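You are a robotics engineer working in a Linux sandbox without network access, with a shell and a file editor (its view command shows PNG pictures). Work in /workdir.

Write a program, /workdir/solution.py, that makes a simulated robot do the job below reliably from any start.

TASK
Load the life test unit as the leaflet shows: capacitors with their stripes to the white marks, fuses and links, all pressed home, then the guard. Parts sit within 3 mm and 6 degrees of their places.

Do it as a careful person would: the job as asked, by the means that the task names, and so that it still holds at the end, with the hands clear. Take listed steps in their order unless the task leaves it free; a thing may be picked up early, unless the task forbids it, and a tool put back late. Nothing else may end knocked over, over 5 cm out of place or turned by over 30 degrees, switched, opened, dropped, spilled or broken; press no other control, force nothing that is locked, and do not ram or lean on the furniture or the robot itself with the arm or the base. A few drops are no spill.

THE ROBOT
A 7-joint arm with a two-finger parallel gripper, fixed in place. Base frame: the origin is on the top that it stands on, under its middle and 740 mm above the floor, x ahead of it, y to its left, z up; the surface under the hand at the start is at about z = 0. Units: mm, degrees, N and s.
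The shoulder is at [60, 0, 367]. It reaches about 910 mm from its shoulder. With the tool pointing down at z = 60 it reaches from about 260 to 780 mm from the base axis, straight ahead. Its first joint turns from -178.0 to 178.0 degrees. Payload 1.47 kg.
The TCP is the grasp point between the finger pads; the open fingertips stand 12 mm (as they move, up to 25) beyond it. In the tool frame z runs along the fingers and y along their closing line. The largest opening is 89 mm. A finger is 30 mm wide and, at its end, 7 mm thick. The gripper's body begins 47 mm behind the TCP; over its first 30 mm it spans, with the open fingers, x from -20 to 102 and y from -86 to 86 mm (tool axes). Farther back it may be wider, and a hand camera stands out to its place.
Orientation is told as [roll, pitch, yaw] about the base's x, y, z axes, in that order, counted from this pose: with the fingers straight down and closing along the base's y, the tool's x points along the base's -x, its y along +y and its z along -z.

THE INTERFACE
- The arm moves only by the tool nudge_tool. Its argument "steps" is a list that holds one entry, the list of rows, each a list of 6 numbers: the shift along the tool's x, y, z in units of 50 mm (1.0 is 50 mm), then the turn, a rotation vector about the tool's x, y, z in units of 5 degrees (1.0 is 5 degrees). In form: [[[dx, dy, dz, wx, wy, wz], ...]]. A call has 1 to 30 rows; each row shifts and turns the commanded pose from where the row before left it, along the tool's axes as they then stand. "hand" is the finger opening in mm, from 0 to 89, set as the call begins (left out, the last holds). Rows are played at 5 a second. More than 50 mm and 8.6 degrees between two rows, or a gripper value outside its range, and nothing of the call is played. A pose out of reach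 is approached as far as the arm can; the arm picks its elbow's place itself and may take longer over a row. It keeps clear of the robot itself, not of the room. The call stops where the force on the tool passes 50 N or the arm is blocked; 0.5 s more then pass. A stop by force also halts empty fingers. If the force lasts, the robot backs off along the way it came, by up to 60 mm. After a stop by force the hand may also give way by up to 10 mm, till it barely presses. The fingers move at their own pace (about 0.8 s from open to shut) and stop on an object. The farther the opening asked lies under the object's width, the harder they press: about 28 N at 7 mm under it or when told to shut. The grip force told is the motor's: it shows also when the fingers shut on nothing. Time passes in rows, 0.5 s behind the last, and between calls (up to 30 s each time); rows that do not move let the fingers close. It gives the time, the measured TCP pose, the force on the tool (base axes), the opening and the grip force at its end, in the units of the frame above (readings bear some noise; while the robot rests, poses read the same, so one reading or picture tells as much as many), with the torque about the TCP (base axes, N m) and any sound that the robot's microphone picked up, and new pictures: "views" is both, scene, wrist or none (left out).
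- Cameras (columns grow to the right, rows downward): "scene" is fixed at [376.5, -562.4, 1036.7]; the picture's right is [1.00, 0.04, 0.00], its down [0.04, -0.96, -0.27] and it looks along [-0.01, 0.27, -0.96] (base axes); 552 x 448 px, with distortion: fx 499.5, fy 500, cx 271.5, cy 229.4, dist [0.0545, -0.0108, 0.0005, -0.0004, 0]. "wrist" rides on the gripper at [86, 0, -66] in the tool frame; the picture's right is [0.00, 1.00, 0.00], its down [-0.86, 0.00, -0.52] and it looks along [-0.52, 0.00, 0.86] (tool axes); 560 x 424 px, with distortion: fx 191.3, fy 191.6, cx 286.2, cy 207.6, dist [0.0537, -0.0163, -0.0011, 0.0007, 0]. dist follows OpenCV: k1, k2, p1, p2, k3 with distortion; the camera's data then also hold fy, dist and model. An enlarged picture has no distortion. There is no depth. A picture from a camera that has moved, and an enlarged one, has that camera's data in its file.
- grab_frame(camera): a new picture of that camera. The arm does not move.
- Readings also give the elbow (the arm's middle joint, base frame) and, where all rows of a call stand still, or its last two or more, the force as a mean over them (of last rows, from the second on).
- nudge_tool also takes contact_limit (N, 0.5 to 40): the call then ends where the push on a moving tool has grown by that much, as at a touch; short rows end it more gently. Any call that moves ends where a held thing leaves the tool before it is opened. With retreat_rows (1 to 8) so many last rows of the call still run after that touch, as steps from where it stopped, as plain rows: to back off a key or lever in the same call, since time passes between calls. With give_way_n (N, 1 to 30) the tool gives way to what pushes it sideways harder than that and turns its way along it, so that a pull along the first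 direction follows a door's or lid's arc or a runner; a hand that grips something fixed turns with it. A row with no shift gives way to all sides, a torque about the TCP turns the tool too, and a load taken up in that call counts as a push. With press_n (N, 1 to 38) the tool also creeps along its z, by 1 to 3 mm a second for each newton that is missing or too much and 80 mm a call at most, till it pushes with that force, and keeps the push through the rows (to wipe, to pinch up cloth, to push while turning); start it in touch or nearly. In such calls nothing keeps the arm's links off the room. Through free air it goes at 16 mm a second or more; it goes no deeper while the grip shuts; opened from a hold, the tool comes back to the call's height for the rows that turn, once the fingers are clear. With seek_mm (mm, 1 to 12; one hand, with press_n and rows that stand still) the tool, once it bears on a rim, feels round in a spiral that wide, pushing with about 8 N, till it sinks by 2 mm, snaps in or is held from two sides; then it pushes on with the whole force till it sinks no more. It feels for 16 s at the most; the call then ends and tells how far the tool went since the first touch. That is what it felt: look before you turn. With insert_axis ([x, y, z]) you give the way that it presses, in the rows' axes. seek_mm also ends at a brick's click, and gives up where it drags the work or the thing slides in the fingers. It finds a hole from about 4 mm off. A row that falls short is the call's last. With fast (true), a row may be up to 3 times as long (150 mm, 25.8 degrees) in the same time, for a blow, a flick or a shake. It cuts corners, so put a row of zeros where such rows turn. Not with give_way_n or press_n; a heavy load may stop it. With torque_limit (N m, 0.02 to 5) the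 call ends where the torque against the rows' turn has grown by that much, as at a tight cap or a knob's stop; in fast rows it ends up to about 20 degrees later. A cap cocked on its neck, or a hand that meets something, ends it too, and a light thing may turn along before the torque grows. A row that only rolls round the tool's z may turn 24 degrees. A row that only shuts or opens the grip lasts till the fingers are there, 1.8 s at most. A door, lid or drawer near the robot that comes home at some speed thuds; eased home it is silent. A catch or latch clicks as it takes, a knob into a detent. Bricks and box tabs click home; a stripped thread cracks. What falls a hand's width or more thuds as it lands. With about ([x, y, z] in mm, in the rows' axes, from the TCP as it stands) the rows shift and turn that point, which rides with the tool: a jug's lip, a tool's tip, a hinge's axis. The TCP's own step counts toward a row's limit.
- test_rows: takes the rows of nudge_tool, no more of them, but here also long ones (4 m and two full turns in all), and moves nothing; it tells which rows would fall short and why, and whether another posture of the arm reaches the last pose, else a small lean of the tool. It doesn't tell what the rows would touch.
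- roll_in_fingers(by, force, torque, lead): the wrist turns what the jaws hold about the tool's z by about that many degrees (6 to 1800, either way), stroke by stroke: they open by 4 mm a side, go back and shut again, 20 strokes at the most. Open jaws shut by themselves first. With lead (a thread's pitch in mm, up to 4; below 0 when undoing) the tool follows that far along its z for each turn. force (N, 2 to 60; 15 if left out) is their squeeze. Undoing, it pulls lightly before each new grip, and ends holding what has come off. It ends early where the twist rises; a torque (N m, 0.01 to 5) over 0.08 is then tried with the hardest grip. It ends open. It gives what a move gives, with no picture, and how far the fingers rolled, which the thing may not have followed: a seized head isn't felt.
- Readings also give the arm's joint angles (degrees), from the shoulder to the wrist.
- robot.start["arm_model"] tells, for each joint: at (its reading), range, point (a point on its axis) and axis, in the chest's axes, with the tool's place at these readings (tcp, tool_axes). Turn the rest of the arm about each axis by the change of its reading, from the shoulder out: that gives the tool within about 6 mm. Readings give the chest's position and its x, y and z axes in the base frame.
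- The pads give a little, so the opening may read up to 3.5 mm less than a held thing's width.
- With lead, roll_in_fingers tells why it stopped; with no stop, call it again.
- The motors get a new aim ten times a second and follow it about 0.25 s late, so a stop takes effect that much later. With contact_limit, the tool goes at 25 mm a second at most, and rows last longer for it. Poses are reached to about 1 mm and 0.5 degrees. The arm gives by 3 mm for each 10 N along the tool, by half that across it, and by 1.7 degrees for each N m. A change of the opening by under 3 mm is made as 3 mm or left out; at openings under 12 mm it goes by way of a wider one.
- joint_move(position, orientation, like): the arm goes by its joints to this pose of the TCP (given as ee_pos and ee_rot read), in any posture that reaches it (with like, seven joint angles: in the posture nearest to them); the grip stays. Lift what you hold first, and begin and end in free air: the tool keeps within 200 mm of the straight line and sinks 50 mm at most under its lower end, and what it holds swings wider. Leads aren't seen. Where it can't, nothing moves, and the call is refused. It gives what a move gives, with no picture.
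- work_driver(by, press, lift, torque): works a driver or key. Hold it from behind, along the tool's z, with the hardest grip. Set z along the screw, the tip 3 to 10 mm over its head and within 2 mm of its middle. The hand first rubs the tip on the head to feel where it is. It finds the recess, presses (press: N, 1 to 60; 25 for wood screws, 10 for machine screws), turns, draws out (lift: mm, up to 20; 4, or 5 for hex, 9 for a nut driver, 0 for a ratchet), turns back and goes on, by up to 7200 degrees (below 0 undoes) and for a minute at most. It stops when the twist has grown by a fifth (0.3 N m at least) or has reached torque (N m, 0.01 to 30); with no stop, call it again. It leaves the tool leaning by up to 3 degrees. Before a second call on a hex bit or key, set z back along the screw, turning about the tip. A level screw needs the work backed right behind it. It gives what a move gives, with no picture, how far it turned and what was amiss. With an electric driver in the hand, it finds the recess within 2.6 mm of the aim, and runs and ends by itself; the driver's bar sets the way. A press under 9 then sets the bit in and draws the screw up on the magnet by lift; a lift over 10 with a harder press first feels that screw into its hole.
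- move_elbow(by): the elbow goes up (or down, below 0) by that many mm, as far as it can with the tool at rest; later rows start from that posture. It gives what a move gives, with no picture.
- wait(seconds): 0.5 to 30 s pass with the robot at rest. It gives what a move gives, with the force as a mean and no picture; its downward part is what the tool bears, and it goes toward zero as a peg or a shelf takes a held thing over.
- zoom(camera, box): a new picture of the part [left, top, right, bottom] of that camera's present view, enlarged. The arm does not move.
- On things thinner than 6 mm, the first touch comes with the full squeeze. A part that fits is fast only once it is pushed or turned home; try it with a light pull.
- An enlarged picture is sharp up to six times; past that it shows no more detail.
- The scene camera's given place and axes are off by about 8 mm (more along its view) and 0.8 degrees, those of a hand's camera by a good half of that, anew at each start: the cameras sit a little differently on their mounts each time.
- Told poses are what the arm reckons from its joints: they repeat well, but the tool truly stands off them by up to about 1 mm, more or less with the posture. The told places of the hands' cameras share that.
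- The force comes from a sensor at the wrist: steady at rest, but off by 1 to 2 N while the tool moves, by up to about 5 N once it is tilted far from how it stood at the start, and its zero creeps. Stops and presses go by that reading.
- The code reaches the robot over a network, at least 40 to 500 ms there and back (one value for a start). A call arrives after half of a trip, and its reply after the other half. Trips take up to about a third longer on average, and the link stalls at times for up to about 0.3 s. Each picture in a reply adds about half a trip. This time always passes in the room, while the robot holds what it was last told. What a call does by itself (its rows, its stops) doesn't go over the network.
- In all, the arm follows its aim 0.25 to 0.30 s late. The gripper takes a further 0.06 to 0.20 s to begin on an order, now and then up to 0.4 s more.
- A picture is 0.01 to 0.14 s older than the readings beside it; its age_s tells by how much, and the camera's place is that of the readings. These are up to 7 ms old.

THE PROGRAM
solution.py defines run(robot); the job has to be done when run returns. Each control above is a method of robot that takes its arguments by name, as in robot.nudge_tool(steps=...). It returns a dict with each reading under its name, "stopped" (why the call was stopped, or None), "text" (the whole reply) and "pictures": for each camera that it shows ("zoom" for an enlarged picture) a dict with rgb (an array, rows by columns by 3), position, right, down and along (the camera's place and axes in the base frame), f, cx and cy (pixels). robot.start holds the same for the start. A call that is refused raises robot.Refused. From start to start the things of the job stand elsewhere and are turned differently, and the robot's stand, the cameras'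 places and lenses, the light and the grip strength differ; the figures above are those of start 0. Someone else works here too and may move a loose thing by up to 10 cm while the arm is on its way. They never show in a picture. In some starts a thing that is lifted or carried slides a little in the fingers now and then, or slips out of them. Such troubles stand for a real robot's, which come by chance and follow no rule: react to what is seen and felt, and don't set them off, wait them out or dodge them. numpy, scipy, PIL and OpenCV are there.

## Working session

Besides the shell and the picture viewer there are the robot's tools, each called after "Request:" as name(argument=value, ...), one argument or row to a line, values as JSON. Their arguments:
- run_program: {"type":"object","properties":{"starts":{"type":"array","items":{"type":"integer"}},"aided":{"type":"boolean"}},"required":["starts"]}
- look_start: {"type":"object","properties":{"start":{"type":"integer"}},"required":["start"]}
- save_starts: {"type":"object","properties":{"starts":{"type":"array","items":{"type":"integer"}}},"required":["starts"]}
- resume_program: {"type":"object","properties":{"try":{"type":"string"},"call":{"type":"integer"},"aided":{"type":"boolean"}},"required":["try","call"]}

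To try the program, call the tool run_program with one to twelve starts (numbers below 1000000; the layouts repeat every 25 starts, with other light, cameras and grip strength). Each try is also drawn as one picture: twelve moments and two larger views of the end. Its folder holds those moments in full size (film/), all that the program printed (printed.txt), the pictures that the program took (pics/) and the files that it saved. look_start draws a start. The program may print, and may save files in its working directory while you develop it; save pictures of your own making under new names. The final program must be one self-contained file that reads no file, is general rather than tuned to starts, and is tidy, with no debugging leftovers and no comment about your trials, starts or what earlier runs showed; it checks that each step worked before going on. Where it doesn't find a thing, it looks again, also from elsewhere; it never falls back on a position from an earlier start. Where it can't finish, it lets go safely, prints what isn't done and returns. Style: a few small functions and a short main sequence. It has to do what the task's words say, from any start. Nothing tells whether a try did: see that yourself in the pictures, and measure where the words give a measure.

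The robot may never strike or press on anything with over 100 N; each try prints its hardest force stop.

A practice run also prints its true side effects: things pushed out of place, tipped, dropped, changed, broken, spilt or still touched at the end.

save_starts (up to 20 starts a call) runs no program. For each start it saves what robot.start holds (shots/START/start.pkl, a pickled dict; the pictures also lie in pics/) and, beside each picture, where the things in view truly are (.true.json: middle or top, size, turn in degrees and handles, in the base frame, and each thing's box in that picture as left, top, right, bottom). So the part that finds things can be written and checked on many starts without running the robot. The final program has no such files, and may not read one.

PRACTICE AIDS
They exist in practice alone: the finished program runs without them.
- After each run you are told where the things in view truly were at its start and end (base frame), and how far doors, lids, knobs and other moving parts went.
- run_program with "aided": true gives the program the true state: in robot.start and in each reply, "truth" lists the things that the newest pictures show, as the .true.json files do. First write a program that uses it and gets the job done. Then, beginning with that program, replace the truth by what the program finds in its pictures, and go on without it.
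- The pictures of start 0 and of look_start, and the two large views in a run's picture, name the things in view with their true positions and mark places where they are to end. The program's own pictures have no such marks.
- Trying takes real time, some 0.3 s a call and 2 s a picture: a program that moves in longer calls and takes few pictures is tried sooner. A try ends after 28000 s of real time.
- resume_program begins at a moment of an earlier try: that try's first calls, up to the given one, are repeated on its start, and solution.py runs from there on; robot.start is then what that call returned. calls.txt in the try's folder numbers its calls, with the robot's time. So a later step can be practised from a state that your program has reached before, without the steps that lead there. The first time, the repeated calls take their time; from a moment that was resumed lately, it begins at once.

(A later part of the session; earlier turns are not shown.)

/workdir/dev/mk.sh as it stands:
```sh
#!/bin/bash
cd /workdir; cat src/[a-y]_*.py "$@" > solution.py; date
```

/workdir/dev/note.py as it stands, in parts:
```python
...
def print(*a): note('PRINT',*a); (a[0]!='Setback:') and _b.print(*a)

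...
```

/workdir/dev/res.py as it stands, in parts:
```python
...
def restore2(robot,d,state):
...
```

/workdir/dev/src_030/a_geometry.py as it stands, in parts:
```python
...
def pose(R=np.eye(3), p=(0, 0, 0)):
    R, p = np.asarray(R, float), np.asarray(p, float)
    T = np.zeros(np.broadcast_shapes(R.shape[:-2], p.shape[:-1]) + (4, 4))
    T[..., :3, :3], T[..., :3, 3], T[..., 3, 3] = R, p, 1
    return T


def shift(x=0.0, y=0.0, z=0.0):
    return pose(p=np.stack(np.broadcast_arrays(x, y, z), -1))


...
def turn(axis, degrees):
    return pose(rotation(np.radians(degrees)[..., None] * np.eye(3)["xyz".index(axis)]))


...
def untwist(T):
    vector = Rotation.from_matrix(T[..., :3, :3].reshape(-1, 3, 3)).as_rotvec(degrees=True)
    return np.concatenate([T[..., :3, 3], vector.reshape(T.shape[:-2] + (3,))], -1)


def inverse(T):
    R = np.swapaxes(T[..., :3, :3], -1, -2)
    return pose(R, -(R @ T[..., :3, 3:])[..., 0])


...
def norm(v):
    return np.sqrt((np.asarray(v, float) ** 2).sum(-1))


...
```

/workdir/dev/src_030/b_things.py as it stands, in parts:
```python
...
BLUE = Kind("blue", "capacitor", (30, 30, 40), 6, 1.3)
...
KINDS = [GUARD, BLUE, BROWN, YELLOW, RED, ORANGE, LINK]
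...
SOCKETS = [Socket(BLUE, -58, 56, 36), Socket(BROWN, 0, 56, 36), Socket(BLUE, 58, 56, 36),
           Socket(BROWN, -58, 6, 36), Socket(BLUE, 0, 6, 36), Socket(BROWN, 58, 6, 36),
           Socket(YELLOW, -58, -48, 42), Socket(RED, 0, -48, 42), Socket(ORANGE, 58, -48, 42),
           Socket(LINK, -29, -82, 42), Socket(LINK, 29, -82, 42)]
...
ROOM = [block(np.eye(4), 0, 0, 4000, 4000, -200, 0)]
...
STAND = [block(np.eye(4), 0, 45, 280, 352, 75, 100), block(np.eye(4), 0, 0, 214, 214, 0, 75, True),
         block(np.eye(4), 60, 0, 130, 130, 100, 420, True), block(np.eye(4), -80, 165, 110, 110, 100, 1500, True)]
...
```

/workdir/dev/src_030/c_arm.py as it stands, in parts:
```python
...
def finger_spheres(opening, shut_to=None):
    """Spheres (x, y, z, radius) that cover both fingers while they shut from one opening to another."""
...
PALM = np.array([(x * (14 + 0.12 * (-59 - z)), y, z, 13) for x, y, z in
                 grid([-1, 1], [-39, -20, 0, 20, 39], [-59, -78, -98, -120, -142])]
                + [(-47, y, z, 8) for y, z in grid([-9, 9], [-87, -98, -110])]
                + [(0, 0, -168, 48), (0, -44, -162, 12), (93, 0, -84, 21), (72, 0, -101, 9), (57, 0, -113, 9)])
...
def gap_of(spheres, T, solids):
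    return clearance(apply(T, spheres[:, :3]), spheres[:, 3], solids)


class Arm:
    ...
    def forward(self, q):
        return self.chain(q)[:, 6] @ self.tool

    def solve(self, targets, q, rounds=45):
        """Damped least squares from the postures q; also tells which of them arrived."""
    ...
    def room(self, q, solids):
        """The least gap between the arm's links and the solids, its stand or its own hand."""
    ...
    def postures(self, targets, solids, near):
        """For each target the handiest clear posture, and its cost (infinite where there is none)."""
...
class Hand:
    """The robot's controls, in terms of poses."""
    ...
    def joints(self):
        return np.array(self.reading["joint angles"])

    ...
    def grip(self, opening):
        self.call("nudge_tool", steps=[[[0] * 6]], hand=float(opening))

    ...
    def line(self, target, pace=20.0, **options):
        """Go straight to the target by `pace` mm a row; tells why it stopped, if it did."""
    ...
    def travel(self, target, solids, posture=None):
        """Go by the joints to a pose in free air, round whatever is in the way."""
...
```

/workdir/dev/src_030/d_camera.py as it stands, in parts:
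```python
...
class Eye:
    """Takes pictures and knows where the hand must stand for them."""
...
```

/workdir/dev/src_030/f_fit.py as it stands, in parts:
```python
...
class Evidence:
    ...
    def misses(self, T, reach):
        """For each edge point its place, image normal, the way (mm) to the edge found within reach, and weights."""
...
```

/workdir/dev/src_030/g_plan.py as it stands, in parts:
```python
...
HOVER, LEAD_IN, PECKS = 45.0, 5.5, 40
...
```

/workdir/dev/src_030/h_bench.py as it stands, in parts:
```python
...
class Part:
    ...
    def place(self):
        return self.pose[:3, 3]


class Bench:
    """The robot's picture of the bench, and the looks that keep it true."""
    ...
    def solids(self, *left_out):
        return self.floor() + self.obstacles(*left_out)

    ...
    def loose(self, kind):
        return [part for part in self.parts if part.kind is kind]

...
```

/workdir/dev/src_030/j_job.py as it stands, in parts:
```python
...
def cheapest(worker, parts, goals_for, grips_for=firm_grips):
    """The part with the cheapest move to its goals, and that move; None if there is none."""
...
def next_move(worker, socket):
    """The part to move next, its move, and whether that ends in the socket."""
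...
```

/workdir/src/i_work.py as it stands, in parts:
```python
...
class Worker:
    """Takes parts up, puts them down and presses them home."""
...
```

```bash
cd /workdir; export OMP_NUM_THREADS=1 OPENBLAS_NUM_THREADS=1; cat > dev/off.py <<'E'
exec(open('/workdir/dev/lib.py').read())
def note(*a): pass
def offline(run,state):
    S=pickle.load(open(f'/workdir/runs/{run}/state{state}.pkl','rb')); st=pickle.load(open(f'/workdir/runs/{run}/start.pkl','rb'))
    class R: start=st
    hand=Hand(R()); eye=Eye(hand); b=Bench(hand,eye)
    eye.mount,eye.gains,b.unit,b.kit,b.leaflet,b.level=S['mount'],S['gains'],S['unit'],S['kit'],S['leaf'],S.get('level',0.)
    b.parts=[Part([k for k in KINDS if k[:2]==t[:2]][0],T) for t,T in S['parts']]
    b.filled=[SOCKETS[i] for i in S.get('filled',[])]
    return Worker(b)
E
cat > dev/q1.py <<'E'
exec(open('dev/off.py').read())
for run,k,n in (('030_start15',4,6),('030_start15',5,3),('030_start5',5,2)):
    w=offline(run,k); arm=w.hand.arm
    for i in range(n):
        part,m,last=next_move(w,SOCKETS[k]); T=part.pose@m.grip; w.misses.append(T)
        q,ok=arm.solve(T[None],m.postures[0][None],15); E=pose(p=12*m.way_in)@T
        g=[gap_of(sp,X,STAND)[()].round(1) for X in (T,E) for sp in (finger_spheres(m.opening),PALM)]
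        print(run,k,round(m.cost,1),T[:3,3].round(),T[:3,2].round(2),T[:3,0].round(2),m.way_in.round(2),np.array(g),q.round(),arm.room(q,ROOM).round(1),m.postures[0].round())
E
python3 dev/q1.py
```

```text
030_start15 4 7.6 [174.   4.  47.] [-0.45  0.22 -0.87] [-0.43 -0.9  -0.  ] [ 0.45 -0.22  0.87] [ 3.9 16.2  6.4 26.7] [[-35.  40.  25. 143. 163. -30. -58.]] [40.] [-40.  34.  29. 142. 166. -38. -62.]
030_start15 4 7.8 [174.   4.  47.] [-0.45  0.22 -0.87] [0.43 0.9  0.  ] [ 0.45 -0.22  0.87] [ 3.9 16.9  6.4 27.8] [[-35.  40.  25. 143. 162. -30. 122.]] [40.] [-40.  34.  29. 142. 166. -38. 118.]
030_start15 4 9.6 [174.   4.  47.] [-0.45  0.22 -0.87] [-0.43 -0.9  -0.  ] [ 0.45 -0.22  0.87] [ 3.9 16.2  6.4 26.7] [[-35.  40.  25. 143. 163. -30. -58.]] [40.] [-40.  34.  29. 142. 166. -38. -62.]
030_start15 4 9.8 [174.   4.  47.] [-0.45  0.22 -0.87] [0.43 0.9  0.  ] [ 0.45 -0.22  0.87] [ 3.9 16.9  6.4 27.8] [[-35.  40.  25. 143. 162. -30. 122.]] [40.] [-40.  34.  29. 142. 166. -38. 118.]
030_start15 4 10.7 [173.  -1.  49.] [-0.55 -0.02 -0.84] [-0.3  -0.93  0.22] [ 0.45 -0.22  0.87] [ 4.9 23.7  3.9 34.4] [[ -6.  41.   9. 139. 170. -34. -56.]] [40.] [-10.  34.  11. 138. 170. -42. -58.]
030_start15 4 8.1 [164.  -4.  46.] [-0.7  -0.12 -0.71] [-0.7  -0.12  0.71] [0.7  0.12 0.71] [17.  12.1 16.7 20.4] [[ -53.   35.   44.  157.  -42.   55. -152.]] [40.] [ -56.   30.   53.  154.  -33.   61. -157.]
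030_start15 5 14.5 [299.  -1.  48.] [ 0.46  0.29 -0.84] [-0.88  0.01 -0.48] [ 0.03 -0.26  0.97] [40.  17.6 40.  17.9] [[  53.  -66. -137.  165. -144.   23. -132.]] [25.4] [  55.  -48. -126.  167. -140.    9. -119.]
030_start15 5 15.4 [290.  -2.  47.] [ 0.46  0.29 -0.84] [-0.88  0.01 -0.48] [ 0.03 -0.26  0.97] [40.   8.9 40.   9.2] [[-71.  22.  45. 166. 144.  23.   2.]] [18.9] [-111.   26.   82.  167.  145.    7.   -1.]
030_start15 5 18.1 [299.  -1.  48.] [ 0.46  0.29 -0.84] [-0.88  0.01 -0.48] [ 0.03 -0.26  0.97] [40.  17.6 40.  17.9] [[  53.  -66. -137.  165. -144.   23. -132.]] [25.4] [  55.  -48. -126.  167. -140.    9. -119.]
030_start5 5 6.2 [202.  26.  47.] [-0.4   0.38 -0.84] [-0.86  0.17  0.48] [ 0.4  -0.38  0.84] [40.  10.4 40.  14.9] [[ -23.   41.    2.  139. -160.  -33.  -25.]] [40.] [ -22.   35.    1.  138. -162.  -40.  -23.]
030_start5 5 7.4 [212.  29.  47.] [-0.67  0.24 -0.71] [ 0.67 -0.23 -0.71] [-0. -0.  1.] [40. 40. 40. 40.] [[ -1.  24.  -1. 152.  16.  49.   1.]] [40.] [ -1.  14.  -2. 155.  14.  57.   3.]
```

```bash
cd /workdir; f(){ echo "== $1"; awk -v a=$2 -v b=$3 '{t=substr($1,2)+0} t>=a && t<=b' runs/030_start$1/log.txt | grep -v "settle\|find_unit\|  push\|PRINT\|stock\|refused joint" | cut -d' ' -f1,4- | sed 's/  */ /g' | cut -c1-215; }; f 0 905 1010 | awk 'NR%4==1 || !/pull/'; f 10 430 460; f 10 1420 1510; f 6 1890 1925; f 17 1120 1156; grep "t115[0-9] .*refused j" runs/030_start17/log.txt | cut -c70-250
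```

```text
== 0
t909 [070] hover yellow fuse at [ 526.5 -432.3 34.7] z[-0. 0.01 1. ] sup 0.89 col 1.0 mar 0 0.82 0.51 | err [ 0.5 -0.4 0.1] tilt 2 yaw 107/-73
t913 down False [ 0.02 0.51 -0.2 ] [0.4, 0.3, 0.2] 
t915 grip 8.70 8.80 27.70 [4.8, 0.5, -1.9]
t915 pull 18.39 1.10 8.70
t920 pull 14.78 3.88 9.10
t926 pull 11.78 7.38 9.10
t931 pull 12.17 6.67 8.70
t936 pull 12.17 5.38 8.70
t941 pull 9.18 2.57 8.70
t946 pull 3.98 2.78 8.70
t951 pull -1.11 1.28 8.70
t953 STOPPED nudge_tool stopped in row 4: the held thing left the tool; the commanded pose is now the measured one
t954 SETBACK the part has slipped out
t997 [071] measure yellow fuse at [ 518.2 -416.4 42.3] z[-0.03 0.03 1. ] sup [0.82 0.74] col [1. 0.99] mar 276 | err [ 0.3 0.4 -0.3] tilt 2 yaw 108/108
t997 MOVE socket6 yellow fuse [ 518.16 -416.43 42.33] True True 1.06 17.25 14.97 -0.26 [ 316.1 -286.3 58. -0.1 0. -44.6] 8.80 18.80
== 10
t436 [030] home brown capacitor at [489.8 120.8 51.5] z[-0. 0. 1.] sup 0.88 col 0.68 mar 0 True -0.11 [ 0.2 -0. 0. -0.2 -0.1 0.2] | err [-0.2 -0.2 -0.5] tilt 0 yaw 0/0
t436 ===== 2 call 251
t436 MOVE socket2 blue capacitor [195.94 6.36 25.95] False True 3.54 45.08 45.00 -0.71 [314.9 154.3 39.5 0. 0. 59.9] 30 40
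t445 [031] hover blue capacitor at [196.1 6.2 25.9] z[ 0.99 -0.12 -0. ] sup 1.0 col 0.8 mar 0 0.26 0.10 | err [ 0.1 -0.5 -1.1] tilt 90 yaw 83/83
t450 down False [ 0.14 -0.25 0.22] [-0.6, -1.0, 0.3] 
t452 grip 29.40 30 28.10 [-0.6, -1.0, 0.6]
t457 [032] held blue capacitor at [195.1 6.4 70.4] z[ 0.99 -0.11 -0. ] sup 0.39 col 0.63 mar 0 [-0.4 0.2 -0.1 0.2 0.1 -0. ] | err [-0.9 -0.3 9.4] tilt 90 yaw 84/83
t457 SETBACK the part in the fingers can't be made out
== 10
t1432 sink [ 0.08 0.63 -0.26] True [-0.1, 0.1, -0.5]
t1445 [095] measure orange fuse at [565.5 222.4 15.7] z[-0.86 0.52 0. ] sup [0.88 0.88] col [0.97 0.98] mar 707 | err [ 0.2 -0.5 -1.3] tilt 90 yaw -121/-121
t1445 MOVE socket8 orange fuse [565.46 222.41 15.71] True True 6.34 37.34 52.43 0.79 [547.9 16.5 57.7 -0. 0.1 179.9] 28.80 38.80
t1457 [096] hover orange fuse at [565.9 222.5 15.7] z[-0.86 0.52 0.01] sup 0.87 col 0.95 mar 0 0.41 0.64 | err [ 0.7 -0.4 -1.4] tilt 90 yaw -121/-121
t1463 down False [ 0.24 0.33 -0.07] [-0.2, 0.4, -0.6] 
t1464 grip 28.80 28.80 27.90 [-0.1, 0.4, -0.3]
t1470 [097] held orange fuse at [565. 221.9 61.3] z[-0.86 0.52 0.01] sup 0.97 col 0.32 mar 0 [-0.3 0.4 0.6 -0.2 0.1 0.4] | err [-0.2 -0. -0.8] tilt 90 yaw -122/-121
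t1478 [098] held orange fuse at [547.5 -15.9 106.8] z[-0. 0.01 1. ] sup 0.96 col 0.64 mar 0 [-0. 1.7 -0.5 0.3 0.1 0.2] | err [-0.5 -1. -0.8] tilt 1 yaw -179/180
t1478 [099] sight socket8 0 [0. 0.] 0.95
t1482 STOPPED nudge_tool stopped in row 3: the held thing left the tool; the commanded pose is now the measured one
t1492 peck 1.50 [-0.31 -0.09 -1.95] False [ 0.2 0. 0.3 -0.01 0.05 0.04]
t1493 sink [-0.16 -0.59 -2.65] False [-0.7, -1.8, 2.6]
t1502 [100] before press
t1508 touch [ 0.07 -0.32 -4.55] [0.1, -0.2, -0.6]
t1508 SETBACK the orange fuse is not in its socket
== 6
t1890 [128] measure guard at [734.5 180.4 69.9] z[ 0. -0.03 -1. ] sup [0.96 0.86] col [0.9 0.98] mar 73 | err [ 1.4 1.1 46.4] tilt 0 yaw 0/0
t1904 [129] hover guard at [735.1 181.4 70. ] z[ 0.03 -0. 1. ] sup 0.92 col 0.91 mar 0 1.20 1.95 | err [ 1.3 1.5 -2.5] tilt 0 yaw 0/0
t1909 down False [-0.14 0.07 -0.54] [-1.0, 0.9, 0.8] 
t1910 grip 13.90 13 28.20 [-2.1, 0.9, 2.1]
t1916 [130] held guard at [734.7 180.9 115.4] z[0. 0. 1.] sup 0.68 col 0.61 mar 0 [-0.5 0.2 0.2 -0.3 0.2 -0.1] | err [ 0.5 1.7 -2.1] tilt 0 yaw 0/-0
t1921 [131] held guard at [490.5 95.5 164.5] z[-0. -0. 1.] sup 0.5 col 0.62 mar 0 [-0.6 -0. 0.4 0.2 -0. -0. ] | err [ 0.5 0.5 -2. ] tilt 0 yaw 0/0
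t1921 SETBACK the part in the fingers can't be made out
== 17
t1121 [082] home brown capacitor at [548.4 70.1 50.9] z[-0. 0. 1.] sup 0.83 col 0.74 mar 0 True 0.19 [-0.3 -1.1 0. -0. -0.1 -0.2] | err [ 0.4 -0.9 -1.1] tilt 0 yaw 0/-0
t1121 ===== 6 call 699
t1121 MOVE socket6 guard [733.1 180. 70.3] False True 6.56 22.50 22.50 0.38 [245. -14.2 71.3 0. 0. -0. ] 13 23
t1133 [083] hover guard at [733.9 180. 70.3] z[ 0.01 -0. 1. ] sup 1.0 col 0.98 mar 0 0.75 0.55 | err [ 0.6 0. -2.2] tilt 0 yaw 0/180
t1137 down False [ 0.03 -0.5 0.49] [0.0, 0.2, 0.4] 
t1139 grip 14.00 13 27.70 [-0.1, 0.3, 0.7]
t1144 [084] held guard at [734.2 180.2 115.2] z[ 0. -0. 1.] sup 0.94 col 0.97 mar 0 [-0.5 0.2 0.4 -0.1 -0. 0. ] | err [ 0.2 0.3 -2.3] tilt 0 yaw 0/-180
t1155 SETBACK joint_move was refused: it found no way there; nothing moved
ere; nothing moved [-39.  28.  50. 113.  62. -20.  32.] [-81.  12.  85. 132. 170. -69.  12.] [723.7 -51.6 326.6 -78.8 104.6 -41.1] [ 258.   -13.6  277.9    0.  -157.7    0.1]
ere; nothing moved [-59.  18.  65. 122. 118. -44.  21.] [-81.  12.  85. 132. 170. -69.  12.] [ 506.7 -137.2  270.4  -37.1  154.4  -36.4] [ 258.   -13.6  277.9    0.  -157.7    0.1]
ere; nothing moved [-68.  13.  73. 127. 146. -56.  14.] [-81.  12.  85. 132. 170. -69.  12.] [ 371.7  -95.8  256.1   17.4 -175.7   23. ] [ 258.   -13.6  277.9    0.  -157.7    0.1]
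ere; nothing moved [-73.  11.  76. 130. 160. -62.  11.] [-81.  12.  85. 132. 170. -69.  12.] [ 310.8  -57.3  261.4    7.6 -167.4   11.5] [ 258.   -13.6  277.9    0.  -157.7    0.1]
```

```bash
cd /workdir; f(){ echo "== $1"; awk -v a=$2 -v b=$3 '{t=substr($1,2)+0} t>=a && t<=b' runs/030_start$1/log.txt | grep -v "settle\|find_unit\|  push\|PRINT\|stock\|refused joint" | cut -d' ' -f1,4- | sed 's/  */ /g' | cut -c1-215; }; f 14 1400 1440; f 14 1795 1990; f 14 2880 2966 | head -22
```

```text
== 14
t1414 [090] measure guard at [281.7 -13.5 75. ] z[ 0.1 -0. -0.99] sup [1. 0.91] col [1. 0.96] mar 34 | err [-0.8 -0.5 51.4] tilt 0 yaw 180/180
t1414 MOVE socket6 yellow fuse [793.88 96.09 14.93] False False 13.46 15.00 15.00 0.26 [203.9 225.5 16.1 -0.6 128.6 125.5] 40.00 50.00
t1430 [091] hover yellow fuse at [794.1 95.5 15. ] z[ 0.44 -0.9 -0.03] sup 0.89 col 0.98 mar 0 0.62 0.77 | err [-0.3 -0.4 -1.9] tilt 90 yaw 26/26
t1435 down False [ 0.68 -0.47 0. ] [0.1, 0.0, 0.0] 
t1438 grip 21.20 40.00 27.90 [0.2, -0.4, 4.3]
t1438 SETBACK the grip is not on the part
== 14
t1800 [111] home red fuse at [560.7 92.6 51.7] z[0.02 0. 1. ] sup 0.78 col 0.98 mar 0 True 0.22 [ 0.8 -0.2 0. 1. 0.2 0.1] | err [-0.4 0.6 -0.9] tilt 0 yaw 84/84
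t1800 ===== 8 call 933
t1800 MOVE socket8 orange fuse [542.31 -79.02 9.23] False True 6.42 25.41 0.00 -0.00 [654.2 -34.2 15.8 87.8 -23.5 -23.5] 28.80 38.80
t1810 [112] hover orange fuse at [542.2 -80.3 9.3] z[-1. -0. 0.01] sup 0.87 col 0.96 mar 0 1.32 0.42 | err [-0.2 -0.3 -0.8] tilt 90 yaw -90/-90
t1815 down False [ 0.06 -0.51 0.34] [0.3, -0.7, 0.4] 
t1817 grip 0.00 28.80 22.60 [0.3, -0.8, 0.0]
t1817 SETBACK the grip is not on the part
t1874 [113] measure guard at [279.7 -13.5 71.6] z[-0.01 0.01 1. ] sup [0.9 0.9] col [0.98 0.98] mar 47 | err [-0.1 -0.8 -0.9] tilt 0 yaw 180/180
t1886 [114] measure orange fuse at [541.9 -86.9 4.3] z[-1. 0.01 -0.01] sup [1. 0.97] col [0.88 0.92] mar 671 | err [ 0.5 0. -0.7] tilt 90 yaw -90/-90
t1886 MOVE socket8 orange fuse [541.86 -86.94 4.26] False True 7.56 0.96 0.00 0.00 [355. 199.8 15.8 52.4 -90.7 -90.7] 32.00 42.00
t1894 [115] hover orange fuse at [542.5 -85.9 4.2] z[-1. 0.01 -0.02] sup 1.0 col 0.9 mar 0 1.17 0.72 | err [ 1.1 1. -0.7] tilt 90 yaw -90/-90
t1900 down False [ 0.28 0.48 -0.04] [0.1, -0.9, 0.3] 
t1902 grip 21.60 32.00 27.90 [0.2, -0.2, 3.4]
t1902 SETBACK the grip is not on the part
t1953 [116] measure orange fuse at [549.2 -87. 4. ] z[-1. -0.01 0.01] sup [0.9 0.85] col [0.7 0.75] mar 675 | err [-0.2 0. -1.1] tilt 90 yaw -89/-90
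t1953 MOVE socket8 orange fuse [549.18 -87.01 3.98] False True 7.84 0.63 0.00 -0.00 [ 353.9 121.8 15.8 29.6 -110.4 -110.4] 32.00 42.00
t1964 [117] hover orange fuse at [548.2 -87.4 4.1] z[-1. -0.01 -0. ] sup 1.0 col 0.91 mar 0 1.04 0.88 | err [-1.2 -0.4 -0.9] tilt 90 yaw -89/-89
t1970 down False [ 0.09 -0.19 0.26] [0.2, -0.6, 0.1] 
t1972 grip 31.90 32.00 27.80 [0.1, -0.5, 0.1]
t1978 [118] held orange fuse at [547.1 -86.7 48.6] z[-1. -0.01 0. ] sup 0.94 col 0.95 mar 0 [ 0.1 0.1 1. 0.1 0. -0.6] | err [-1.3 -0.7 -0.4] tilt 90 yaw -90/-90
t1987 SOUND ['heard: thud']
t1987 STOPPED joint_move the held thing left the tool; the commanded pose is now the measured one
t1987 SETBACK the arm was stopped on its way: the held thing left the tool; the commanded pose is now the measured one
== 14
t2888 [156] measure guard at [282.7 -13.5 73. ] z[ 0.03 -0.01 -1. ] sup [0.91 0.96] col [0.98 0.98] mar 54 | err [-1.1 -0.3 49.5] tilt 0 yaw -180/180
t2900 [157] measure guard at [282.6 -13.3 71.1] z[ 0. -0.02 -1. ] sup [0.99 0.93] col [0.97 1. ] mar 80 | err [-0.5 0.1 47.6] tilt 0 yaw -180/-180
t2915 [158] hover guard at [282.7 -12.1 71.1] z[-0.01 0. 1. ] sup 0.96 col 0.98 mar 0 1.23 0.50 | err [-0.1 0.9 -1.4] tilt 0 yaw -180/-180
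t2920 down False [ 0.27 -0.13 0.1 ] [0.3, -0.4, -0.2] 
t2922 grip 14.10 13 27.60 [0.2, -0.4, -0.2]
t2928 [159] held guard at [282.6 -11.9 116.1] z[0.01 0. 1. ] sup 1.0 col 0.96 mar 0 [-0.3 -1. 0. -0. 0. 0.1] | err [-0.5 1. -1.4] tilt 0 yaw -180/-180
t2943 [160] held guard at [482.6 99.2 165.6] z[0. 0. 1.] sup 0.86 col 0.92 mar 0 [-0.3 -0.5 -0. 0.1 0.1 -0.1] | err [0.5 2.1 5.1] tilt 3 yaw 84/84
t2954 peck 1.50 [-0.15 0.14 12.52] True [ 0.1 0. 0.1 -0.01 0.03 0. ]
t2958 peck 1.50 [ 0.29 0.01 11.78] True [-0.7 0. 0.3 -0.03 0.05 0.04]
t2960 peck 3.50 [ 0.05 0.04 11.92] True [-0.4 -0.2 0.1 0.01 -0.01 0. ]
t2965 peck 1.50 [ 0.9 -1.34 14.02] True [-1.9 -0.2 0.1 0.03 0.11 0.13]
t2965 SETBACK the guard does not go in
```

```bash
cd /workdir; python3 - <<'E'
import cv2,numpy as np
ims=[cv2.imread(f) for f in ('runs/030_start6/n130.jpg','runs/030_start6/n131.jpg','runs/030_start10/n032.jpg','runs/030_start14/n160.jpg')]
cv2.imwrite('dev/a.png',np.hstack(ims))
E
for d in runs/030_start*; do awk '/===== cover/{p=1} p&&/peck|  lower|home guard/{print}' $d/log.txt | cut -d' ' -f4- | sed 's/  */ /g' | cut -c1-38 | head -9 | tr '\n' ';' | sed 's/lower \[\([-0-9. ]*\)\][^;]*/L \1/g' | cut -c1-330; echo; done; grep -h "home guard" runs/030*/log.txt | cut -c20-200
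```

```text
 peck 1.50 [ 0.08 -0.01 6.02] False [-; L  0.4 -0.2 2.9 -0.1 0.2 -0.1; L  0.6 -0.4 0.4 -0. 0.2 -0.2; L  0.1 -0.3 -0.4 -0.1 0.2 -0.1; L -0.1 -0.1 -0.4 -0.1 0.4 -0. ;[118] home guard at [ 413.7 -271.3 96.;

 peck 1.50 [0.49 0.13 5.5 ] False [0.1; L -0.5 -0.5 2.8 0.2 0. -0. ; L -0.2 -0.4 0.4 0.2 0.1 -0. ; L -0.2 -0.6 -1.3 0.1 0. -0.1; L  0.3 -0.7 -1.4 0.1 -0.1 0. ;[136] home guard at [491.4 95.6 96. ] ;

 peck 1.50 [0.29 0.33 6.99] True [-0.4; L  0.9 -0. 4.3 0.1 -0.1 -0.1; L  0.4 0.1 2.4 0.1 -0.1 -0.1; L  0.3 -0.2 0.6 0.1 0. -0.1; L  0.7 0.1 0.6 -0. 0.3 -0.1;[139] home guard at [ 414.5 -280. 94.9;

 peck 1.50 [0.04 0.2 4.9 ] False [ 0. ; L  0. -0.1 2.5 0.1 -0.1 -0.2; L -0.6 0. 0.7 0.1 -0.2 -0.1; L -0.2 -0.2 0.3 0.1 -0.2 -0.2;[120] home guard at [ 415.1 -277.7 96.;

 peck 1.50 [0.36 0.37 9.62] True [ 0.2; peck 3.50 [0.3 0.57 4.42] False [ 0.5; L -0.5 0.3 3.5 0.1 0.1 0.1; L -0.5 0.2 3.5 0.1 0.1 0.2; L -0.4 0.1 3.5 0.2 0.1 0.2; L -0.4 0.1 3.5 0.2 0.1 0.2; L -0.5 -0. 3.6 0.2 0.1 0.2; L -0.4 0.2 3.5 0.2 0.1 0.2; L -0.4 0.1 3.5 0.2 0.1 0.2;


 peck 1.50 [0.17 0.32 6.13] True [ 0.3; L  0.3 -0. 3.9 0.1 -0. -0.1; L  0. -0.1 1.7 0.1 -0. -0.1; L  0.6 -0.3 -0.7 0.1 -0. -0.1; L  0.3 -0.4 -1.1 0.1 -0. -0.1; L  0.1 -0.3 -1.1 0.1 -0. 0.1;[138] home guard at [490.9 95.6 95.4] ;

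 peck 1.50 [ 0.5 -0.27 5.34] False [ 0; L -0.1 -0.7 3.4 0.1 -0.3 -0.2; L  0.4 -0.3 0.8 0. -0.1 -0. ; L  0.1 -0.1 -0.8 0.1 -0.1 -0. ; L -0.1 -0.1 -0.8 0.1 -0.2 -0. ;[132] home guard at [490.3 95.5 96.3] ;

 peck 1.50 [-0.03 0.38 4.77] False [-0; L  0.8 -0.3 2.7 -0.1 0. -0.3; L  0.8 -0.2 0.5 -0.1 0. -0.3; L  0.7 -0.1 -1.1 -0.1 0. -0.3; L -0.4 -0.2 -1.3 -0.1 0.2 -0.3; L -0.2 -0.1 -1.4 -0.2 0.5 -0.1;[139] home guard at [489.9 96.2 95.9] ;

 peck 1.50 [ 0.29 -0.53 5.43] False [ ; L -0.4 -0.3 2.8 0. -0.1 0.2; L -0.6 -0.4 -0.1 0. -0.2 0.1; L -0.4 -0.4 -0.8 0. -0.1 0.1; L  0.1 -0.3 -0.8 0. -0.3 0.1;[150] home guard at [490.9 96.6 95.8] ;

 peck 1.50 [-0.15 0.5 7.03] True [-0.1; L  1. -0.3 5.5 -0.2 -0. 0.1; L  0.8 -0.7 2.7 -0.1 -0. 0.1; L  0.7 -0.5 0.8 -0.1 -0. 0.1; L  0.1 -0.6 -0.3 -0.2 -0.1 0.1;[137] home guard at [490.7 96.8 94.2] ;

 peck 1.50 [0.47 0.28 5.04] False [0.3; L -0.5 -0. 2.9 0.2 0.1 -0. ; L -0.3 0.3 0.9 0. 0.1 -0.1; L -0.2 0.2 -0.6 0. -0.1 -0. ; L -0.4 0.1 -0.7 0. -0.1 -0. ;[122] home guard at [490.7 95.5 95.9] ;

[118] home guard at [ 413.7 -271.3   96.3] z[ 0.01 -0.    1.  ] sup 0.89 col 0.98 mar 0 0.91 0.41 | err [ 0.6 -0.2 -0.2] tilt 0 yaw -45/135
[136] home guard at [491.4  95.6  96. ] z[0.04 0.   1.  ] sup 1.0 col 0.83 mar 0 1.32 2.24 | err [-0.6 -0.5 -0.5] tilt 0 yaw 0/-0
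[139] home guard at [ 414.5 -280.    94.9] z[ 0.01 -0.01  1.  ] sup 0.94 col 0.98 mar 0 0.33 0.63 | err [ 0.4 -0.8 -1.6] tilt 0 yaw -45/135
120] home guard at [ 415.1 -277.7   96.3] z[ 0.01 -0.01  1.  ] sup 0.86 col 0.99 mar 0 0.15 0.69 | err [ 0.9  0.5 -0.2] tilt 0 yaw -45/-45
[138] home guard at [490.9  95.6  95.4] z[-0.04 -0.    1.  ] sup 0.97 col 0.99 mar 0 0.35 2.32 | err [ 0.9 -0.3 -1.1] tilt 0 yaw -180/-180
[132] home guard at [490.3  95.5  96.3] z[ 0.04 -0.    1.  ] sup 1.0 col 0.97 mar 0 0.36 2.17 | err [-0.6 -0.5 -0.2] tilt 0 yaw 0/0
[139] home guard at [489.9  96.2  95.9] z[0.01 0.   1.  ] sup 0.91 col 0.97 mar 0 0.34 0.61 | err [-0.4  0.2 -0.6] tilt 0 yaw 0/-180
[150] home guard at [490.9  96.6  95.8] z[0.04 0.   1.  ] sup 1.0 col 0.9 mar 0 0.86 2.35 | err [-0.1  0.5 -0.7] tilt 0 yaw 0/-1
[137] home guard at [490.7  96.8  94.2] z[-0.  0.  1.] sup 0.86 col 0.98 mar 0 1.13 0.32 | err [ 0.8  0.7 -2.3] tilt 0 yaw 0/-180
[122] home guard at [490.7  95.5  95.9] z[0.04 0.   1.  ] sup 1.0 col 0.81 mar 0 0.15 2.28 | err [-0.3  0.5 -0.6] tilt 0 yaw 0/0
```

View /workdir/dev/a.png

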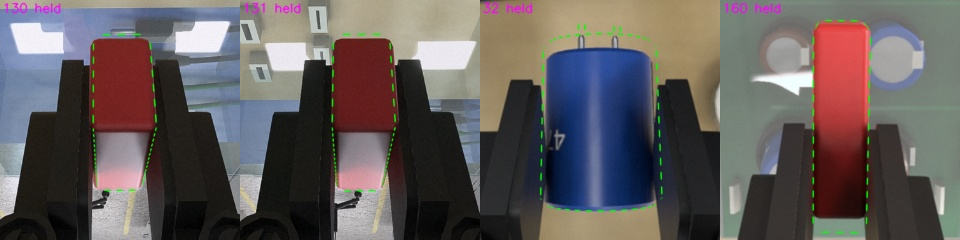

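```bash
cd /workdir; cat > dev/e14.py <<'E'
def _run(robot):
    hand,eye,b=restore2(robot,'030_start15','0'); w=Worker(b)
    hand.line(shift(z=max(0, 380 - hand.pose[2, 3])) @ hand.pose, 40)
    part=min(b.loose(BLUE),key=lambda p:norm(p.place[:2]))
    for i in range(9):
        c=cheapest(w,[part],lying_goals) if i<7 else cheapest(w,[part],shifted_goals,pinches)
        if not c: break
        move=c[1]; T=part.pose@move.grip; w.misses+= [T,T,T@turn('z',180)]
        try:
            hand.grip(move.opening); hand.travel(pose(p=move.way_in*HOVER)@T,b.solids(),move.postures[0])
        except Setback as s: note('no',s); continue
        way=untwist(inverse(hand.aim)@T)[:3]
        r=robot.test_rows(steps=[[list(way/50/15)+[0,0,0]]*15])
        g=[gap_of(sp,T,[so])[()].round(1) for sp in (finger_spheres(move.opening),PALM) for so in STAND[:2]]
        note(i,T[:3,3].round(),T[:3,2],T[:3,0],np.array(g),hand.joints.round(),'\n    ',r['text'][:330].replace('\n',' | '),[k for k in r if k!='text'] if i==0 else '')
    for q in ([-71,22,45,166,144,23,2],[-10,10,0,163,0,50,0],[-10,10,0,166,0,50,0]):
        q=np.array(q,float); T=hand.arm.forward(q[None])[0]; T=shift(z=max(0,130-T[2,3]))@T
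        r=robot.test_rows(steps=[[list(untwist(inverse(hand.aim)@T)/[50,50,50,5,5,5])]]); note(T[:3,3],r['text'][:400].replace('\n',' | '))
E
dev/mk.sh dev/note.py dev/res.py dev/e14.py
```

```text
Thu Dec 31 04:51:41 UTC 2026
```

Request:
run_program(
  starts=[15],
  aided=true,
)

```text
start 15: the program ran to its end; ended at 75 s after 48 calls; force stops 0; side effects: none; picture: runs/031_start15/film.png
truly, at the start (base frame, mm): life test unit middle [479.0, 26.0, 30.0], turned -99.0 degrees; clear guard middle [733.0, 180.0, 48.0], turned 0.0 degrees; blue test capacitor middle [157.0, -2.0, 27.0], turned -26.0 degrees; brown test capacitor middle [322.0, 210.0, 25.0], turned -144.0 degrees; blue test capacitor middle [569.0, 237.0, 27.0], turned -4.0 degrees; brown test capacitor middle [306.0, 6.0, 25.0], turned 97.0 degrees; blue test capacitor middle [218.0, 116.0, 27.0], turned -48.0 degrees; brown test capacitor middle [217.0, 227.0, 25.0], turned -135.0 degrees; yellow plug-in fuse middle [803.0, 37.0, 17.0], turned -96.0 degrees; red plug-in fuse middle [698.0, -46.0, 17.0], turned -95.0 degrees; orange plug-in fuse middle [508.0, 178.0, 17.0], turned -2.0 degrees; white link plug middle [470.0, 208.0, 18.0], turned 148.0 degrees; white link plug middle [744.0, -83.0, 10.0], turned -143.0 degrees; life test kit board middle [490.0, 95.0, 13.0], turned 0.0 degrees; leaflet middle [488.0, 439.0, 133.0], turned -2.0 degrees
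truly, at the end (base frame, mm): life test unit middle [479.0, 26.0, 30.0], turned -99.0 degrees; clear guard middle [733.0, 180.0, 48.0], turned 0.0 degrees; blue test capacitor middle [157.0, -2.0, 27.0], turned -26.0 degrees; brown test capacitor middle [322.0, 210.0, 25.0], turned -144.0 degrees; blue test capacitor middle [569.0, 237.0, 27.0], turned -4.0 degrees; brown test capacitor middle [306.0, 6.0, 25.0], turned 97.0 degrees; blue test capacitor middle [218.0, 116.0, 27.0], turned -48.0 degrees; brown test capacitor middle [217.0, 227.0, 25.0], turned -135.0 degrees; yellow plug-in fuse middle [803.0, 37.0, 17.0], turned -96.0 degrees; red plug-in fuse middle [698.0, -46.0, 17.0], turned -95.0 degrees; orange plug-in fuse middle [508.0, 178.0, 17.0], turned -2.0 degrees; white link plug middle [470.0, 208.0, 18.0], turned 148.0 degrees; white link plug middle [744.0, -83.0, 10.0], turned -143.0 degrees; red banana plug middle [105.0, 202.0, 6.0], turned 0.0 degrees; red banana plug middle [65.0, 202.0, 6.0], turned 0.0 degrees; life test kit board middle [490.0, 95.0, 13.0], turned 0.0 degrees
```

```bash
cd /workdir; grep -v refused runs/031_start15/log.txt | sed 's/  */ /g' | cut -c1-420
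```

```text
t14 c8 cpu2 0 [174. 4. 47.] [-0.45 0.22 -0.87] [-0.43 -0.9 -0. ] [ 3.9 28.4 16.2 40. ] [-41. 35. 32. 142. 165. -38. -60.] 
 would fall short: row 12, 13, 14, 15 (row 12: the arm would meet the robot's body; short by 3.0 mm and 0.0 degrees; no clear posture reaches the last pose from here; it does with the tool turned by [-12.0, 6.0, 7.0] degrees about the base axes) ['stopped', 'would fall short', 'truth', 'pictures']
t25 c17 cpu5 2 [176. 8. 47.] [-0.45 0.22 -0.87] [0.43 0.9 0. ] [ 5.6 30.3 18.3 40. ] [-54. 41. 48. 143. 150. -42. 138.] 
 would fall short: row 15 (row 15: the arm would meet the robot's body; short by 3.0 mm and 0.0 degrees; no clear posture reaches the last pose from here; it does with the tool turned by [6.0, 14.0, 0.0] degrees about the base axes) 
t36 c26 cpu8 4 [171. -3. 47.] [-0.45 0.22 -0.87] [0.43 0.9 0. ] [ 0.5 24.8 14.2 40. ] [-61. 44. 53. 145. 143. -44. 144.] 
 would fall short: row 9, 10, 11, 12, 13, 14, 15 (row 9: the arm would meet the robot's body; short by 3.0 mm and 0.0 degrees; no clear posture reaches the last pose from here; it does with the tool turned by [6.0, 14.0, 0.0] degrees about the base axes) 
t47 c35 cpu12 6 [173. -1. 49.] [-0.55 -0.02 -0.84] [-0.3 -0.93 0.22] [ 4.9 27.3 23.7 40. ] [-44. 48. 52. 142. 137. -52. -20.] 
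 every row is in reach 
t61 c37 cpu22 7 [164. -4. 46.] [-0.7 -0.12 -0.71] [-0.7 -0.12 0.71] [17. 28. 35.8 40. ] [-32. 59. 45. 131. 140. -62. 42.] 
 every row is in reach 
t75 c39 cpu33 8 [179. -18. 47.] [-0.61 0.35 -0.71] [-0.61 0.35 0.71] [18.9 36.4 34.1 40. ] [-61. 60. 46. 127. 146. -60. 46.] 
 every row is in reach 
t75 c39 cpu33 [293.54 -7.44 130. ] would fall short: row 1 (row 1: the arm would meet the robot's body; short by 24.0 mm and 18.0 degrees; another posture of the arm reaches the last pose)
t75 c39 cpu33 [167.1 -18.61 130. ] would fall short: row 1 (row 1: the arm would meet the robot's body; short by 24.0 mm and 59.0 degrees; another posture of the arm reaches the last pose)
t75 c39 cpu33 [138.08 -13.5 130. ] would fall short: row 1 (row 1: the arm would meet the robot's body; short by 53.0 mm and 100.0 degrees; no clear posture reaches the last pose from here)
t75 c39 cpu33 END wall 76.07
```

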